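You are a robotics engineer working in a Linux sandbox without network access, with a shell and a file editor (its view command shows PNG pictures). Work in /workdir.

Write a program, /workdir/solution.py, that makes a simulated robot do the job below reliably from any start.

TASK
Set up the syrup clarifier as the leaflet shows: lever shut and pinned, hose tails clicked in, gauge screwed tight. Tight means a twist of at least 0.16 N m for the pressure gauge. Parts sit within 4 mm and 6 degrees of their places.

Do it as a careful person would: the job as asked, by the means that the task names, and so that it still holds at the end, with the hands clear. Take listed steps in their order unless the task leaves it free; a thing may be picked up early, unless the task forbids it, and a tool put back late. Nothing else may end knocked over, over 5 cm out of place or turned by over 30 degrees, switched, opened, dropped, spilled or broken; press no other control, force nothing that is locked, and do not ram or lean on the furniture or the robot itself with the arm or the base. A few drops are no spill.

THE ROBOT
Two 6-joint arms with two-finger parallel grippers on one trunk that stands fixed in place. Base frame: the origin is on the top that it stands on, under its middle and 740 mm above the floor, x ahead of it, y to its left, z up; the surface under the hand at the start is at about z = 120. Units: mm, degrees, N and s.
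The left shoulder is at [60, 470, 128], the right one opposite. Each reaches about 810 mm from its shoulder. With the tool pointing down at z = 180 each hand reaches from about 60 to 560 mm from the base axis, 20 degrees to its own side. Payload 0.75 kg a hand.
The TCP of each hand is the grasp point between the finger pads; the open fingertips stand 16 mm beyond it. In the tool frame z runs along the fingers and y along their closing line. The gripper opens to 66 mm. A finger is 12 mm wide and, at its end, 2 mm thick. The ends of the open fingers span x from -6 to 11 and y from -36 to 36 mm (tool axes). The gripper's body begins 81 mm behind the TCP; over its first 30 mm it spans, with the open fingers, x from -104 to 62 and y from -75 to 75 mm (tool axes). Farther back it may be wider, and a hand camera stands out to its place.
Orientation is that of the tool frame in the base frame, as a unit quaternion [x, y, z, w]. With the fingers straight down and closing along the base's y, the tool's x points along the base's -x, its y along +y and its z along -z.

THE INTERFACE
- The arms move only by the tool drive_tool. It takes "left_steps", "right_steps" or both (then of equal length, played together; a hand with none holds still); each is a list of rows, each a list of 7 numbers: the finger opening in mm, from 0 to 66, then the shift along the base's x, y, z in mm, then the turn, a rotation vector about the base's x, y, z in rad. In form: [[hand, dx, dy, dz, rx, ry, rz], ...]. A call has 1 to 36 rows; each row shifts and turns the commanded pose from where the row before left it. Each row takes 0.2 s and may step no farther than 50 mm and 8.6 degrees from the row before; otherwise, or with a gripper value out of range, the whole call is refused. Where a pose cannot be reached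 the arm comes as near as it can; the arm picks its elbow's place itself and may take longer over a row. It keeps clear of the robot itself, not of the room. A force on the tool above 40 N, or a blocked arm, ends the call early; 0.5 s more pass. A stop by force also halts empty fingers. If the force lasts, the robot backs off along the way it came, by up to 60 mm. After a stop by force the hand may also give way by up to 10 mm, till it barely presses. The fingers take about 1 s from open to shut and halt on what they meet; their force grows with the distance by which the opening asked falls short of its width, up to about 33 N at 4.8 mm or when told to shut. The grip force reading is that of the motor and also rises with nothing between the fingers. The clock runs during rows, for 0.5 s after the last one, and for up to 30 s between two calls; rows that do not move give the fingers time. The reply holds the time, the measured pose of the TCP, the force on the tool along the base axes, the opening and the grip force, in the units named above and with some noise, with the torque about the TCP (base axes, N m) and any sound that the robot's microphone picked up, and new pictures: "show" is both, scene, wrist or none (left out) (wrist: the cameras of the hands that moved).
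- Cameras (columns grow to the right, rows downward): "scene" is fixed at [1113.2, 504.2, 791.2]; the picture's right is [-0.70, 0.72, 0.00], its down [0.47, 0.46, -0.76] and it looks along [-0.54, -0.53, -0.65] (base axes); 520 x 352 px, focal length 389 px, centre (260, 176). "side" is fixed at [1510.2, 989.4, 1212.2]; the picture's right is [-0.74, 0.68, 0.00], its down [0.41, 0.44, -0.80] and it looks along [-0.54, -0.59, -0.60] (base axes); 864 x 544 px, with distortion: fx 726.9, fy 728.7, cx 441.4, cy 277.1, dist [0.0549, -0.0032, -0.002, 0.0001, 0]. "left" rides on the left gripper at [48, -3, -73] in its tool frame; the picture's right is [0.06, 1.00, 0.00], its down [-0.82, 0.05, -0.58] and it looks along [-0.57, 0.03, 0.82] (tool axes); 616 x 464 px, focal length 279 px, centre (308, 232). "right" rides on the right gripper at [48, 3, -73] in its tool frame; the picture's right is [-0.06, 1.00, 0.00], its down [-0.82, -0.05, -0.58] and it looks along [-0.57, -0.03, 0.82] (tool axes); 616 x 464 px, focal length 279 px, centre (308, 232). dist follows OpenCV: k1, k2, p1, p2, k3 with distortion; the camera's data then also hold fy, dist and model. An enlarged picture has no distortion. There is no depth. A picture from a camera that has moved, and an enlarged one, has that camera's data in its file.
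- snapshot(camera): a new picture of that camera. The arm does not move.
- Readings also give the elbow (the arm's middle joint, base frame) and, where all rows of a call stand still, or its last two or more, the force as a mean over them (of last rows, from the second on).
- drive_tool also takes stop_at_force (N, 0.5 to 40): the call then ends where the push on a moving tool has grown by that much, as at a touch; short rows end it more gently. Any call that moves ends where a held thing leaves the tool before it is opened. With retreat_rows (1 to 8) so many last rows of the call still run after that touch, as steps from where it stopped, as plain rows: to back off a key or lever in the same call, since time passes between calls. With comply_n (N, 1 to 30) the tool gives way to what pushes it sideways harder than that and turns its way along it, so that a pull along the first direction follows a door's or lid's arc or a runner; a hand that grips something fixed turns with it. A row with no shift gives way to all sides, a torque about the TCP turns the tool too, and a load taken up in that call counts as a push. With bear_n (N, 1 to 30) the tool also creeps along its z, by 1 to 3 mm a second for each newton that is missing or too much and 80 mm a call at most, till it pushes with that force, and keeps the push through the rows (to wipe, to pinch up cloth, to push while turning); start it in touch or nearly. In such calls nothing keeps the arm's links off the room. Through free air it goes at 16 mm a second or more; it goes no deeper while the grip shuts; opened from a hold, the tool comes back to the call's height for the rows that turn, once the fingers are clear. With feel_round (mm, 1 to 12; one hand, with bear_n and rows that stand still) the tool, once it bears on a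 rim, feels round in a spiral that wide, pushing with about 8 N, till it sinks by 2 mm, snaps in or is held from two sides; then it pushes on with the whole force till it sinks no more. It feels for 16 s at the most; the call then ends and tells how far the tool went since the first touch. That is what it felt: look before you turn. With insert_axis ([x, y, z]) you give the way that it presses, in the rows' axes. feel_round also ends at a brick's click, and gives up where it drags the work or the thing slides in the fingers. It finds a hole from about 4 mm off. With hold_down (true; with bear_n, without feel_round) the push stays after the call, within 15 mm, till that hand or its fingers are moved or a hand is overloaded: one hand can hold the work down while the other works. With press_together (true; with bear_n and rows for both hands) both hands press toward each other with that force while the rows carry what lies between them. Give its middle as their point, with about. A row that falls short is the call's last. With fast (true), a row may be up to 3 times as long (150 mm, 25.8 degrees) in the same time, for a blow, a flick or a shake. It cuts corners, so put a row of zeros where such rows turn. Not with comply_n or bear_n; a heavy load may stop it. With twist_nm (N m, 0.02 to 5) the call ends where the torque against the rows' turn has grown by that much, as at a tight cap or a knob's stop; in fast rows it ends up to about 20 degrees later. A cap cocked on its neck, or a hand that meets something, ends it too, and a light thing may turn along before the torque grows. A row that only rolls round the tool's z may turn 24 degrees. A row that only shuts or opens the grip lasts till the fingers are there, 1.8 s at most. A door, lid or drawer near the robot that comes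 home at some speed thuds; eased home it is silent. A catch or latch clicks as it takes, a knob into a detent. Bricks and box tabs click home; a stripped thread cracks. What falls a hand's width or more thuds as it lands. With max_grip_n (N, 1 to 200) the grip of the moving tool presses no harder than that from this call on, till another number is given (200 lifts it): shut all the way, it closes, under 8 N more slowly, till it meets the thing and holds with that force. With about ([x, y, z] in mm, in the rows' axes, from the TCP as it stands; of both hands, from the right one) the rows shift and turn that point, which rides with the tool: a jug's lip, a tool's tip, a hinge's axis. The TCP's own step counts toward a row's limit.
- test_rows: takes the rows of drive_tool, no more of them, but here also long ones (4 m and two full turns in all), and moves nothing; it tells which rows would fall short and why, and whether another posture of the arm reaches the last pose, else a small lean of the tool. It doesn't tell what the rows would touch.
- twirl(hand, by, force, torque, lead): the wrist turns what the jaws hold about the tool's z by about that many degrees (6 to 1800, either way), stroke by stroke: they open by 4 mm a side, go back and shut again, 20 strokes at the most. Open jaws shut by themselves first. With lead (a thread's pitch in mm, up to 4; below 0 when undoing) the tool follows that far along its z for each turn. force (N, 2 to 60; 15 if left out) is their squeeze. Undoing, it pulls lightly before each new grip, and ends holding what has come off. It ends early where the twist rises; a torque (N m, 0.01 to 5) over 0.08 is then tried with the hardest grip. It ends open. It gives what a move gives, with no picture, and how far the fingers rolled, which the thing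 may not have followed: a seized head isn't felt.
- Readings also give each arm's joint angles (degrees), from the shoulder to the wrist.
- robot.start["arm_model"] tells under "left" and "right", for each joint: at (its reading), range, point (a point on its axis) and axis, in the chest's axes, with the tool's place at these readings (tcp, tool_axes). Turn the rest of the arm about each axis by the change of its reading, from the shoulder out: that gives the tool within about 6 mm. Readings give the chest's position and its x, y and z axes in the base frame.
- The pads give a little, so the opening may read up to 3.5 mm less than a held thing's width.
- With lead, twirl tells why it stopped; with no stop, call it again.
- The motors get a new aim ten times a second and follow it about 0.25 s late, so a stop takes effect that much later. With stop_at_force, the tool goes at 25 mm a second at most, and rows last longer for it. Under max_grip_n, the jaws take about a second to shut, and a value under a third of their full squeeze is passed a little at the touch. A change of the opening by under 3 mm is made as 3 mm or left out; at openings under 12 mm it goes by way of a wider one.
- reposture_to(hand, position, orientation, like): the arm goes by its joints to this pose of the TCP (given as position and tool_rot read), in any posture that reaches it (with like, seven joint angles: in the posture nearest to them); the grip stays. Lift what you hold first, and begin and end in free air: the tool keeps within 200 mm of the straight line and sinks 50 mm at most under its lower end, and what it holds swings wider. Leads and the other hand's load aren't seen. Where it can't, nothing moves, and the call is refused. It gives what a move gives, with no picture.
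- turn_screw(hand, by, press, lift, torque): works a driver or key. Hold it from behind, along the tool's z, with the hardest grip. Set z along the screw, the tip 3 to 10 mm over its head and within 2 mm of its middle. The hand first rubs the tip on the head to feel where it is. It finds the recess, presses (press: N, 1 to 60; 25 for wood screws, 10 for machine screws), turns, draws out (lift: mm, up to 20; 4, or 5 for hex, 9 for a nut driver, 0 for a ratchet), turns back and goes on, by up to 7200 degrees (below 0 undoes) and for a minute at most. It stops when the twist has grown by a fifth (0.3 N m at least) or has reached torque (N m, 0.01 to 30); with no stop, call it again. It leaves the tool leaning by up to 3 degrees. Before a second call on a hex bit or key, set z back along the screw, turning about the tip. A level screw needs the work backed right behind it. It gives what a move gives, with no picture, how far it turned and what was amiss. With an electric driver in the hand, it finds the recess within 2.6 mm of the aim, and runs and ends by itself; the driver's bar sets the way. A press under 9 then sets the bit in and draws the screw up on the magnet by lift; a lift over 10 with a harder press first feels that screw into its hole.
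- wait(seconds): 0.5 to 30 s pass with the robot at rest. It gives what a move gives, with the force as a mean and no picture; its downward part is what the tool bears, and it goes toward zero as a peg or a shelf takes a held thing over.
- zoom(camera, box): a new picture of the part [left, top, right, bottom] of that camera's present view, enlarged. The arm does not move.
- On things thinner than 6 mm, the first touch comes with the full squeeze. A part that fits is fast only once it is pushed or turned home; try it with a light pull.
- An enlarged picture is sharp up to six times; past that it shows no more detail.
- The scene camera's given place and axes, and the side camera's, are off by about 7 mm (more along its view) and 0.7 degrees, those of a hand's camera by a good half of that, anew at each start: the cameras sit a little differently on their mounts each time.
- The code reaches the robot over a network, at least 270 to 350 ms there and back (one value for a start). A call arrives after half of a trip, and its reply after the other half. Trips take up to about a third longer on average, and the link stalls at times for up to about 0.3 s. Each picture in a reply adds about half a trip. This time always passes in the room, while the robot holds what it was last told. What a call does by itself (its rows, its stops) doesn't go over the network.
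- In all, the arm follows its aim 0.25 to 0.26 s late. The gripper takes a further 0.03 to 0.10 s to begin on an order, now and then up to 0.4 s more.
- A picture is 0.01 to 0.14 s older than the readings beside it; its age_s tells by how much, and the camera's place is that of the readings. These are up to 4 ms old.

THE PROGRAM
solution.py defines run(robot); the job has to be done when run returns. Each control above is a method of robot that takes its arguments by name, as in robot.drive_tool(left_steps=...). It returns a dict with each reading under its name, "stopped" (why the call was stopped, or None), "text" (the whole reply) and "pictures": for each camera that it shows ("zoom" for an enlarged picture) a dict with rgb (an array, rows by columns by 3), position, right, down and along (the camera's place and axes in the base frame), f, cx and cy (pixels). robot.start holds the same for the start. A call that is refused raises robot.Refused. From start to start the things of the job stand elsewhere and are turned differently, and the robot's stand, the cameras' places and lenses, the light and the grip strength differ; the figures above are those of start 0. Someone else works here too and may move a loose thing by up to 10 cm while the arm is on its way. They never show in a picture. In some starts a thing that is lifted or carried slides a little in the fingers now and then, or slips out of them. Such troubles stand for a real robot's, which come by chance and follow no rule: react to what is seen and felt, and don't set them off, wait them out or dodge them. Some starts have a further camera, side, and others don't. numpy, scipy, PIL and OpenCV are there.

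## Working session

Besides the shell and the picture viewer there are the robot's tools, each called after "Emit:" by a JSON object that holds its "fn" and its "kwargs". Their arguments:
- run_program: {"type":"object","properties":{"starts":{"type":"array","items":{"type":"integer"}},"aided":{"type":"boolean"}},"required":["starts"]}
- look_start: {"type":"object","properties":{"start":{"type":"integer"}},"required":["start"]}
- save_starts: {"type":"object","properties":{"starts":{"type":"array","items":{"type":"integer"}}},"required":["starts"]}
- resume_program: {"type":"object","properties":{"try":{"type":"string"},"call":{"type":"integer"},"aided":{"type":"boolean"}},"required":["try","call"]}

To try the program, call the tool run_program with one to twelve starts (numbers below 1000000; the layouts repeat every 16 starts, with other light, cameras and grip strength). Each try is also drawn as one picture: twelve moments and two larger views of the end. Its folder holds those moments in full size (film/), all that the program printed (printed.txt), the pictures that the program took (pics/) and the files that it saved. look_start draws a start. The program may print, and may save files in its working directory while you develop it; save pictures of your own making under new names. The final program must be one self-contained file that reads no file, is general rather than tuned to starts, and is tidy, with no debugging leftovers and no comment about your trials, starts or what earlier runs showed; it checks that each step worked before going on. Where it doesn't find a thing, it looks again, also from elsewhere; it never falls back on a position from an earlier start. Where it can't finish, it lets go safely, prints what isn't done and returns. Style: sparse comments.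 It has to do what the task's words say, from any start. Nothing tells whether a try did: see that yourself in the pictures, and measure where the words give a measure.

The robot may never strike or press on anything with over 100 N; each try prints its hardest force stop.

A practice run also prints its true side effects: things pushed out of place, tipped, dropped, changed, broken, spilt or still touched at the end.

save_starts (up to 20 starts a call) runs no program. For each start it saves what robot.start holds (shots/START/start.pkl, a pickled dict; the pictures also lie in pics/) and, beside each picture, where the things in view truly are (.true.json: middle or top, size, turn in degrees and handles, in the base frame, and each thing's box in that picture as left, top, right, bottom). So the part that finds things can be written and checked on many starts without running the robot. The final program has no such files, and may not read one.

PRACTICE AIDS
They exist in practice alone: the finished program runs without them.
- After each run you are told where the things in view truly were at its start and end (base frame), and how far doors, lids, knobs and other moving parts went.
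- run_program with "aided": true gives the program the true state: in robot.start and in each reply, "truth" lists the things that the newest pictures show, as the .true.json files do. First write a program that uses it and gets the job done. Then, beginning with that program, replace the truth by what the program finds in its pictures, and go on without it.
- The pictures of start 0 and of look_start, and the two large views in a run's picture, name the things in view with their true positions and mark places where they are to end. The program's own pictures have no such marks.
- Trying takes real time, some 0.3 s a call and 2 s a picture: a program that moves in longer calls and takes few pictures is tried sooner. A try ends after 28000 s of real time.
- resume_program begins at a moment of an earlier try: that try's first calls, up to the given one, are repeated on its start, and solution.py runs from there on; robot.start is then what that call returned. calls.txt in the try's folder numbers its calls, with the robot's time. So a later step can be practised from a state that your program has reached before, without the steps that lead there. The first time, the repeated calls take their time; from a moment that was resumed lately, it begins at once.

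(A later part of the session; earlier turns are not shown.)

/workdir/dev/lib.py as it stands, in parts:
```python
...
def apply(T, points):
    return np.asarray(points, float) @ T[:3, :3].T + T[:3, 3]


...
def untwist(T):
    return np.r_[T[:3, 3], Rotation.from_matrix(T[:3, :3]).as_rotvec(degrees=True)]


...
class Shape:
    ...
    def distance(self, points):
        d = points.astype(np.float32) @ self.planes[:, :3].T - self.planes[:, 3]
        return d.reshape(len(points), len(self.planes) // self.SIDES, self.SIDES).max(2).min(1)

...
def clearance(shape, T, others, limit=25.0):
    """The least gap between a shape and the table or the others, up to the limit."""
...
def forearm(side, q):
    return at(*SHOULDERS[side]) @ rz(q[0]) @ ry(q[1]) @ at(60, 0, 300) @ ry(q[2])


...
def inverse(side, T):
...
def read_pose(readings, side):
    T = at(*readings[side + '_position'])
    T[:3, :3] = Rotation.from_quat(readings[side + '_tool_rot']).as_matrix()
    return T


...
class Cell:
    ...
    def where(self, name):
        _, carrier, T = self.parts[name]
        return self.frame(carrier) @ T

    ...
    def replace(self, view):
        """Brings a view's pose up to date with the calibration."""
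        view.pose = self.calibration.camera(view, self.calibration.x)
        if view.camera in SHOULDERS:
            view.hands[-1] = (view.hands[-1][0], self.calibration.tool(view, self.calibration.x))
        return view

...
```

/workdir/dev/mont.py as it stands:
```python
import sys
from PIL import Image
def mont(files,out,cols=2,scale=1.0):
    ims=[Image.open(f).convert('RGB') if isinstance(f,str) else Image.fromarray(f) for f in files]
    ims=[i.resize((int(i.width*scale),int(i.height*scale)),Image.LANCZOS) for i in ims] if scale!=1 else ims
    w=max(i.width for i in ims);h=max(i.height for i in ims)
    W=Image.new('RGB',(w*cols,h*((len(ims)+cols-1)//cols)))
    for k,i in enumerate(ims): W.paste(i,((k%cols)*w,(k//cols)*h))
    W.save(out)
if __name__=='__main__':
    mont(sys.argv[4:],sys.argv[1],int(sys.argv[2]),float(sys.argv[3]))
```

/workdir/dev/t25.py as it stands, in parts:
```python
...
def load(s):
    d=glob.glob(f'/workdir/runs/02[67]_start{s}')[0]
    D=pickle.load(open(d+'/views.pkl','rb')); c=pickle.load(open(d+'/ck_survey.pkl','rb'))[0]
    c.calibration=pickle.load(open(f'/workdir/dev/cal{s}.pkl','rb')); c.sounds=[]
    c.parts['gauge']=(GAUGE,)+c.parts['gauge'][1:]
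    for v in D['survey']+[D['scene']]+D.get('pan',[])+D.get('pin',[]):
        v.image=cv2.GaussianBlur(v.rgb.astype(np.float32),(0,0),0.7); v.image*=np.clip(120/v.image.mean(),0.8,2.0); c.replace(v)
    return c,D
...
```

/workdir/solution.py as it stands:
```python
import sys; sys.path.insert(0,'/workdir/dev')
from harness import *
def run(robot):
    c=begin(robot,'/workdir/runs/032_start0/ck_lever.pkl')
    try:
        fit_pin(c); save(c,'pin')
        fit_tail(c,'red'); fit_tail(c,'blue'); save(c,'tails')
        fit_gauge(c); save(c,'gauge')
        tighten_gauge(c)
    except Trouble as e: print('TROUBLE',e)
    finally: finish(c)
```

View /workdir/runs/034_start0/film.png

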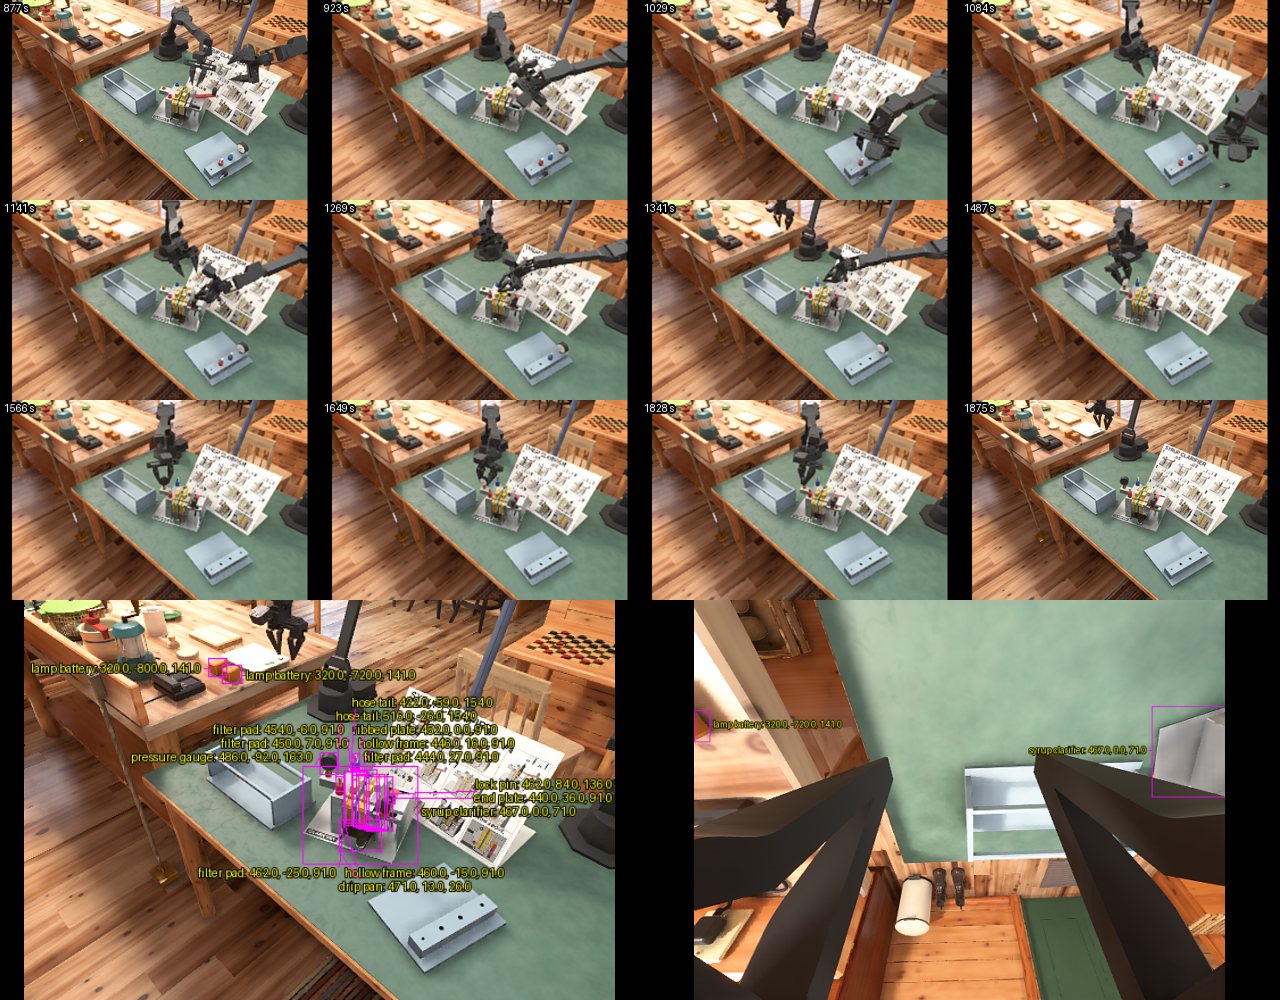

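```bash
cd /workdir && tail -62 runs/034_start0/trace.txt | cut -c1-150; grep "   turn" runs/034_start0/trace.txt | head -20 | cut -c1-120; cd dev; python3 - <<'EOF'
from truth import *
log=pickle.load(open('/workdir/runs/034_start0/log.pkl','rb'))
c,n,st=pickle.load(open('/workdir/runs/034_start0/ck_gauge.pkl','rb'))
L=c.where('leaflet'); print(untwist(L))
for l in log:
    if 767<=l['n']<=775:
        q=inverse('left',read_pose(l['r'],'left'))+c.calibration['left']
        U=at(*SHOULDERS['left']) @ rz(q[0]) @ ry(q[1])
        pts=apply(U,[(0,0,z) for z in range(100,301,25)]+[(30,0,300),(60,0,300)])
        print(l['n'],q.round(),LEAFLET.distance(apply(inv(L),pts)).round(),round(clearance(FOREARM_SHAPE,forearm('left',q),[(LEAFLET,L)],60)), l['r']['text'][-120:].replace('\n','|') if l['n']==770 else '')
print([k for k in log[-1]['r']]); print([l['r'].keys() for l in log if l['n']==770])
EOF
```

```text
stroke 41.8 38.9 90 25.0
   turn 5 5.07 [0.17 0.16 0.09] [10.   6.3  1.5] 38.9 []
   turn 10 9.5 [-0.01  0.03  0.08] [10.1  6.   0.9] 38.9 []
   turn 15 14.46 [-0.06  0.06  0.1 ] [8.7 6.7 0.6] 38.9 []
   turn 20 19.48 [-0.04  0.1   0.08] [8.1 7.2 0.6] 38.9 []
   turn 25 24.39 [0.01 0.09 0.07] [8.2 5.7 0.7] 38.9 []
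   turn 30 29.35 [-0.05  0.09  0.06] [7.9 6.6 1.2] 38.9 []
   turn 35 34.48 [0.03 0.06 0.06] [8.5 5.  1.2] 38.9 []
   turn 40 39.35 [0.   0.08 0.11] [8.  6.  0.8] 38.9 []
   turn 45 44.83 [-0.14  0.23  0.07] [10.2  9.1  1.9] 38.9 []
   turn 50 49.56 [-0.12  0.25  0.07] [10.5  9.4  0.9] 38.9 []
   turn 55 54.55 [-0.16  0.2   0.04] [9.4 9.3 0.1] 38.9 []
   turn 60 59.56 [ 0.23 -0.13  0.06] [ 7.2  5.6 -0.4] 38.9 []
   turn 65 64.82 [ 0.2  -0.11  0.04] [-1.1 -1.6 -0.8] 38.9 []
   turn 70 69.67 [0.05 0.09 0.01] [-2.4 -2.3  0.7] 38.9 []
   turn 75 74.43 [ 0.13 -0.03  0.05] [-3.2 -3.2  0.6] 38.9 []
   turn 80 79.47 [ 0.08 -0.03  0.06] [-3.7 -3.3 -0.2] 38.9 []
   turn 85 84.76 [ 0.13 -0.03  0.06] [-2.6 -4.5 -0.2] 38.9 []
   turn 90 89.55 [0.08 0.14 0.08] [-1.6 -2.4 -0.2] 38.9 []
   travel right False [ 0.87 -1.87  1.8 ]
observe press right False 3.85 0.71 [ 0.    0.73  0.21  0.01 -0.15 -0.38]
stroke 20 19.1 90 25.0
   turn 5 4.57 [-0.07  0.14  0.1 ] [8.3 5.7 0.9] 19.1 []
   turn 10 9.66 [-0.09  0.09  0.08] [6.4 2.8 0.9] 19.1 []
   turn 15 14.2 [ 0.1  -0.06  0.07] [5.6 1.9 1.6] 19.1 []
   turn 20 19.4 [-0.01  0.09  0.06] [4.4 1.8 1.1] 19.1 []
   turn 25 24.79 [-0.2   0.17  0.06] [8.1 4.7 0.3] 19.1 []
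   turn 30 29.32 [0.16 0.03 0.08] [4.3 2.4 0.6] 19.1 []
   turn 35 34.56 [0.01 0.11 0.08] [4.7 2.5 0.9] 19.1 []
   turn 40 39.56 [-0.14  0.24  0.08] [5.4 3.9 1.4] 19.1 []
   turn 45 44.7 [0.11 0.02 0.07] [ 4.3  2.2 -0.2] 19.1 []
   turn 50 49.5 [0.1  0.   0.03] [3.7 2.6 1.1] 19.1 []
   turn 55 55.17 [0.02 0.11 0.03] [3.  3.4 0.7] 19.1 []
   turn 60 60.04 [-0.02  0.13  0.04] [5.2 4.  0.1] 19.1 []
   turn 65 64.8 [-0.01  0.17  0.07] [ 1.   1.5 -0.1] 19.1 []
   turn 70 69.87 [ 0.23 -0.1   0.06] [-1.8 -3.4 -0.2] 19.1 []
   turn 75 74.79 [-0.01  0.15  0.03] [-1.7 -2.4  0.1] 19.1 []
   turn 80 79.66 [ 0.24 -0.11  0.05] [-2.3 -3.9  0.2] 19.1 []
   turn 85 84.85 [ 0.17 -0.14  0.08] [-3.8 -5.1 -0.6] 19.1 []
   turn 90 90.13 [ 0.24 -0.26  0.04] [-2.6 -5.1  0.5] 19.1 []
   travel right False [ 0.17 -1.7  -0.76]
observe press right False 3.87 0.72 [-0.33  0.13  0.14  0.07 -0.03 -0.01]
stroke 41.8 40.6 90 25.0
   turn 5 5.11 [0.1  0.11 0.11] [5.8 4.3 2.8] 40.6 []
   turn 10 9.54 [-0.03  0.02  0.09] [7.2 4.7 3.7] 40.6 []
   turn 15 14.68 [-0.09  0.12  0.06] [7.1 4.7 3.2] 40.6 []
   turn 20 19.47 [-0.04  0.04  0.12] [7.3 5.  3.2] 40.6 []
   turn 25 24.56 [-0.07  0.07  0.06] [7.9 6.3 2.9] 40.6 []
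   turn 30 29.6 [-0.1   0.09  0.08] [9.6 6.9 2.5] 40.6 []
   turn 35 34.68 [-0.12  0.16  0.08] [8.5 7.  2.9] 40.6 []
   turn 40 39.28 [0.   0.02 0.16] [8.3 6.1 2.1] 40.6 []
   turn 45 43.89 [-0.08  0.14  0.18] [8.4 6.6 2.4] 40.6 []
   turn 50 48.68 [-0.04  0.13  0.27] [9.1 6.6 2.3] 40.6 []
   turn 52 50.68 [0.   0.11 0.28] [7.9 6.5 2. ] 40.6 []
   turn 54 52.62 [0.1  0.09 0.29] [8.5 6.  1.4] 40.6 []
   turn 56 54.6 [ 0.13 -0.01  0.28] [ 5.7  4.1 -0.1] 40.6 []
   turn 58 56.64 [0.14 0.08 0.31] [6.3 4.3 0.4] 40.6 []
   turn 60 57.91 [-0.07  0.    0.3 ] [ 7.8  6.  -0.3] 40.6 []
   turn 62 59.95 [ 0.16 -0.2   0.35] [ 3.2  2.8 -0.2] 40.6 []
   turn 64 61.99 [ 0.1  -0.21  0.31] [-0.4 -0.4 -0.1] 40.6 []
   turn 66 63.25 [0.28 0.06 0.66] [-3.6 -5.8 -0.4] 40.6 []
   travel right False [ 2.32 -0.2   1.22]
   turn 5 5.08 [0.19 0.13 0.09] [8.5 6.4 2.7] 19.1 []
   turn 10 9.76 [-0.21  0.09  0.11] [9.7 5.9 3. ] 19.1 []
   turn 15 15.21 [-0.18  0.16  0.11] [10.7  7.9  2.8] 19.1 []
   turn 20 19.61 [-0.09  0.06  0.06] [11.1  7.   1.9] 19.1 []
   turn 25 24.93 [ 0.15 -0.01  0.09] [10.9  8.   1.9] 19.1 []
   turn 30 29.87 [ 0.15 -0.03  0.08] [10.7  7.8  1.7] 19.1 []
   turn 35 34.95 [-0.17  0.16  0.05] [10.8  7.5  1.8] 19.1 []
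   turn 40 40.0 [0.06 0.04 0.06] [10.5  7.   2. ] 19.1 []
   turn 45 45.12 [-0.09  0.16  0.05] [9.5 8.4 1.3] 19.1 []
   turn 50 50.3 [ 0.18 -0.01  0.08] [9.4 7.6 1. ] 19.1 []
   turn 55 55.15 [-0.11  0.28  0.06] [10.   7.7  1.4] 19.1 []
   turn 60 59.81 [0.03 0.   0.04] [ 9.3  8.1 -1.3] 19.1 []
   turn 65 64.87 [ 0.22 -0.37  0.04] [ 2.2  1.4 -1. ] 19.1 []
   turn 70 69.83 [ 0.19 -0.25  0.07] [ 0.6 -1.4  1. ] 19.1 []
   turn 75 75.0 [ 0.2  -0.31  0.07] [-1.3 -1.9 -0.1] 19.1 []
   turn 80 80.14 [ 0.14 -0.19  0.05] [-1.6 -4.4 -0.2] 19.1 []
   turn 85 85.23 [0.04 0.1  0.04] [ 0.5 -2.   0.5] 19.1 []
   turn 90 89.9 [-0.01  0.08  0.06] [ 0.9 -1.2  0.5] 19.1 []
   turn 5 4.76 [0.03 0.05 0.04] [7.5 4.9 2.3] 38.9 []
   turn 10 9.8 [-0.04  0.16  0.08] [8.7 5.7 2.6] 38.9 []
[248.06 121.55  -0.56   0.25  -0.26  86.01]
767 [-52.  39.  59.  -0.  24.   0.] [126. 108.  89.  70.  52.  38.  58.  77.  97.  79.  60.] 25 
768 [-52.  39.  59.  -1.  23.   1.] [126. 108.  89.  70.  52.  38.  58.  77.  97.  78.  60.] 25 
769 [-52.  39.  59.  -1.  23.   2.] [126. 108.  89.  70.  51.  38.  58.  77.  97.  78.  60.] 25 
770 [-43.  48.  42. -46.  48.  57.] [118.  97.  77.  56.  35.  20.  30.  47.  64.  47.  50.] 5 to 12 N|chest position: [0.0, -0.1, 128.0]|chest axes: [[1.0, 0.0, 0.0002], [0.0, 1.0, 0.0001], [-0.0002, -0.0001, 1.0]]
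771 [-43.  48.  41. -45.  49.  56.] [118.  97.  77.  56.  35.  20.  30.  47.  63.  47.  50.] 5 
772 [-43.  48.  42. -45.  49.  56.] [118.  98.  77.  56.  35.  20.  30.  47.  64.  47.  49.] 4 
773 [-41.  39.  54. -49.  48.  62.] [119.  99.  78.  61.  51.  42.  58.  77.  97.  78.  60.] 29 
['stopped', 'text', 't', 'left_position', 'left_tool_rot', 'left_ft_force', 'left_moment', 'left_width', 'left_finger_force', 'left_joint angles', 'left_elbow', 'right_position', 'right_tool_rot', 'right_ft_force', 'right_moment', 'right_width', 'right_finger_force', 'right_joint angles', 'right_elbow', "right joints allow a turn about the tool's z of", 'chest position', 'chest axes']
[dict_keys(['stopped', 'text', 't', 'left_position', 'left_tool_rot', 'left_ft_force', 'left_moment', 'left_width', 'left_finger_force', 'left_joint angles', 'left_elbow', 'right_position', 'right_tool_rot', 'right_ft_force', 'right_moment', 'right_width', 'right_finger_force', 'right_joint angles', 'right_elbow', "left joints allow a turn about the tool's z of", 'the left upper arm leant on something, up to 12 N', 'chest position', 'chest axes'])]
```

```bash
cd /workdir; grep "  tip\|     lower\|take\|push" runs/034_start0/trace.txt | cut -c1-120; python3 dev/mont.py pics/a.png 4 0.55 runs/034_start0/{pin593left,red636left,blue703left,gauge762left,pin593right,red636right,blue703right,gauge762right}.png
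```

```text
take pin 14.5 16.2 [-1.02 -2.59 -0.45  0.03 -0.3   0.37]
     lower [1.4  0.36 8.96] 0.72 [ 0.  -1.2  1.6]
     lower [2.25 0.41 6.38] 0.87 [1.2 0.2 2.5]
     lower [1.15 0.53 4.68] 1.91 [ 0.6 -1.   2.2]
     lower [1.   0.63 1.92] 1.94 [-1.  -0.6  4.2]
take pin 14.5 16.2 [ 0.19 -0.75  0.36  0.12 -0.12  0.27]
  tip [-0.42  0.5   1.87] 0.28
  tip [-0.09 -0.18  1.6 ] 0.66
     lower [-0.39  0.22 14.06] -0.79 [ 1.4 -0.5  1.8]
     lower [-0.2   0.43 12.55] 0.67 [ 1.6 -0.4  2.3]
     lower [-0.26  1.08  9.74] 0.82 [ 1.2 -0.6  2.1]
     lower [0.16 0.7  7.41] 1.46 [ 0.7 -0.8  1.9]
     lower [-0.    0.73  3.67] 0.69 [ 0.9 -0.2  1.3]
     lower [0.56 0.05 1.26] 1.24 [0.4 0.7 2.4]
     lower [0.37 0.57 7.22] 1.68 [0.4 0.  2.2]
     lower [1.17 0.91 4.18] 1.4 [ 0.1 -0.5  1.1]
     lower [1.02 0.94 1.34] 1.33 [ 0.7 -0.3  2.6]
  push 4 [-0.58  0.83 -0.69 -0.19 -0.03  0.32] [-0.4  0.7  4.9] []
  push 8 [-0.53  0.83 -0.68 -0.32 -0.26  0.37] [ 0.8 -0.1 13. ] []
take red 17.4 19 [ 0.21  0.32  0.48 -0.19  0.1  -0.16]
  tip [ 2.47 -1.04  0.45] 1.87
  tip [0.12 0.21 2.45] 0.05
     lower [-0.24  0.18 14.76] 2.33 [ 3.7 -4.2  0.6]
     lower [ 0.   -0.17 13.83] 4.22 [ 2.4 -2.2  0.4]
  tip [ 0.33 -0.98 -0.64] 0.68
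  tip [ 0.92 -0.32  3.06] 0.37
  tip [-0.72 -0.44  1.98] 0.67
  tip [ 0.03 -0.08  1.68] 0.7
     lower [ 0.69 -0.89 11.63] -0.2 [ 0.9 -0.8  1.6]
     lower [ 0.74 -0.27  9.9 ] 1.03 [ 1.3 -0.9  1.5]
     lower [ 0.53 -0.12  6.15] 0.27 [-0.3  0.8  1.1]
     lower [ 0.79 -0.74  5.28] 2.35 [-3.3  3.1  3.1]
     lower [ 0.77 -1.08  3.31] 3.31 [-3.2  4.   9.1]
  push 6 [-0.91 -0.37  1.25 -0.01 -0.06  0.21] [ 1.7 -1.9  7.8] []
  push 11 [-0.4  -0.2   1.03  0.09 -0.24  0.07] [ 1.5 -0.9 13.1] []
  push 16 [ 0.69 -0.01 -0.74  0.56 -0.71  0.09] [ 2.9 -2.  16.1] ['snap']
take blue 17.4 19 [ 1.    0.48  0.94 -0.19  0.02 -0.16]
  tip [ 0.12 -1.31  6.57] 0.93
  tip [-0.47 -0.08  5.54] 1.68
     lower [-0.51 -1.47 20.73] 7.54 [-0.7  0.9  0.8]
     lower [-0.43 -1.26 14.31] 4.16 [ 0.5 -0.9  1.3]
     lower [-0.45 -1.07 10.5 ] 3.4 [0.8 0.2 1.4]
     lower [-0.76 -0.74  6.05] 1.95 [-1.5  1.1  1.4]
     lower [-0.6  -0.39  4.2 ] 3.13 [-0.4  0.8  3.4]
     lower [-0.47 -0.59  4.2 ] 4.12 [-1.3  2.5  3.9]
  push 6 [-0.03  0.6   2.25 -0.44  0.17 -0.28] [ 1.8 -3.3  5.1] []
  push 11 [ 0.07  0.65  2.14 -0.15  0.17 -0.07] [ 2.8 -5.7 11.4] []
  push 16 [ 0.31  0.7   1.92 -0.26  0.06 -0.11] [ 6.3 -7.8 17.7] []
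  push 21 [ 0.52  0.62  1.   -0.25 -0.14 -0.49] [  8.7 -11.4  18.8] ['snap']
take gauge 19.1 20 [ 1.7   0.38  1.31  0.26 -0.06 -0.27]
  tip [1.79 0.47 1.63] 0.7
  tip [0.93 0.57 3.4 ] 0.96
  tip [ 0.84 -2.7   2.11] 0.87
  tip [0.18 0.47 1.71] 0.38
     lower [0.25 0.23 9.55] 0.04 [ 4.5 -5.4  0.7]
     lower [-0.25  0.09  8.16] 1.49 [ 2.  -2.   0.1]
     lower [-1.19 -0.58  7.17] 3.35 [ 0.8 -0.5  0.5]
     lower [-0.76 -0.2   6.3 ] 5.31 [0.2 0.6 2.1]
  push 3 [-0.49 -0.28  1.97 -0.21 -0.27  0.23] [-1.6  2.3  7.5] []
  push 6 [-0.65 -0.29  1.9  -0.21 -0.23 -0.05] [ 1.5 -2.8 11.7] []
```

View /workdir/pics/a.png

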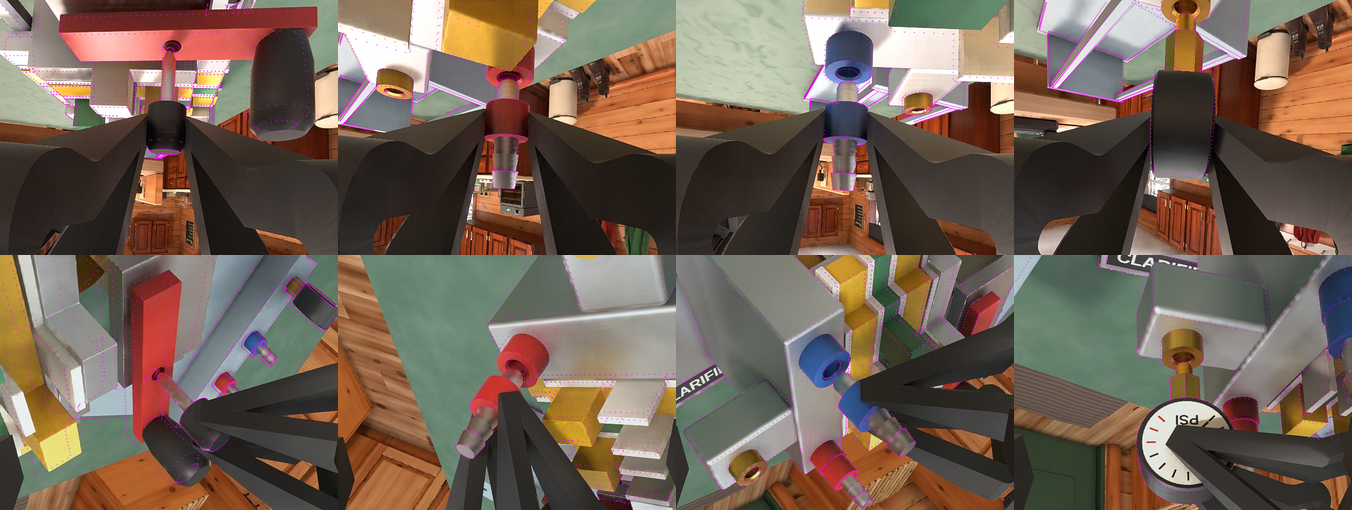

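```bash
cd /workdir && ls -l --time-style=full-iso runs/034_start0/{solution.py,seekpin540.png,ck_pin.pkl,ck_tails.pkl,ck_gauge.pkl,log.pkl,film.png} runs/032_start0/{solution.py,lever30.png,log.pkl} runs/031_start0/{solution.py,ck_plates.pkl} runs/028_start0/{solution.py,ck_*.pkl} | awk '{print $7,$9}' | cut -c1-8,19-; ls runs | tail -5; ls -l --time-style=full-iso src/k_plugs.py; du -sh runs; df -h /workdir | tail -1; grep -h "SAYS\|call " runs/0[23]*/trace.txt | sed 's/call [0-9]* //' | cut -c1-150 | sort | uniq -c | sort -rn | head -20
```

```text
18:38:26 runs/028_start0/ck_press.pkl
18:36:12 runs/028_start0/ck_seen.pkl
18:37:22 runs/028_start0/ck_staged.pkl
18:35:08 runs/028_start0/ck_survey.pkl
18:32:59 runs/028_start0/solution.py
22:18:13 runs/031_start0/ck_plates.pkl
22:03:06 runs/031_start0/solution.py
22:54:47 runs/032_start0/lever30.png
23:01:00 runs/032_start0/log.pkl
22:41:50 runs/032_start0/solution.py
23:27:55 runs/034_start0/ck_gauge.pkl
23:20:01 runs/034_start0/ck_pin.pkl
23:25:24 runs/034_start0/ck_tails.pkl
00:00:00 runs/034_start0/film.png
23:44:31 runs/034_start0/log.pkl
23:16:48 runs/034_start0/seekpin540.png
23:10:39 runs/034_start0/solution.py
029_start0
030_start0
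031_start0
032_start0
034_start0
-rw-r--r-- 1 agent agent 11181 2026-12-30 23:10:13.666266248 +0000 src/k_plugs.py
1.5G	runs
/dev/vda        252G  3.1G   79G   4% /
      2    SAYS the left upper arm leant on something, up to 12 N
      2    SAYS heard: snap
      1 CHECKPOINT tails t 1332.9
      1 CHECKPOINT survey t 168.4
      1 CHECKPOINT survey t 167.8
      1 CHECKPOINT survey t 161.0
      1 CHECKPOINT survey t 159.2
      1 CHECKPOINT survey t 158.4
      1 CHECKPOINT survey t 154.7
      1 CHECKPOINT survey t 153.3
      1 CHECKPOINT survey t 149.3
      1 CHECKPOINT survey t 147.6
      1 CHECKPOINT survey t 147.4
      1 CHECKPOINT staged t 268.6
      1 CHECKPOINT staged t 250.9
      1 CHECKPOINT seen t 214.3
      1 CHECKPOINT seen t 202.2
      1 CHECKPOINT press t 319.2
      1 CHECKPOINT press t 293.3
      1 CHECKPOINT plates t 882.8
```

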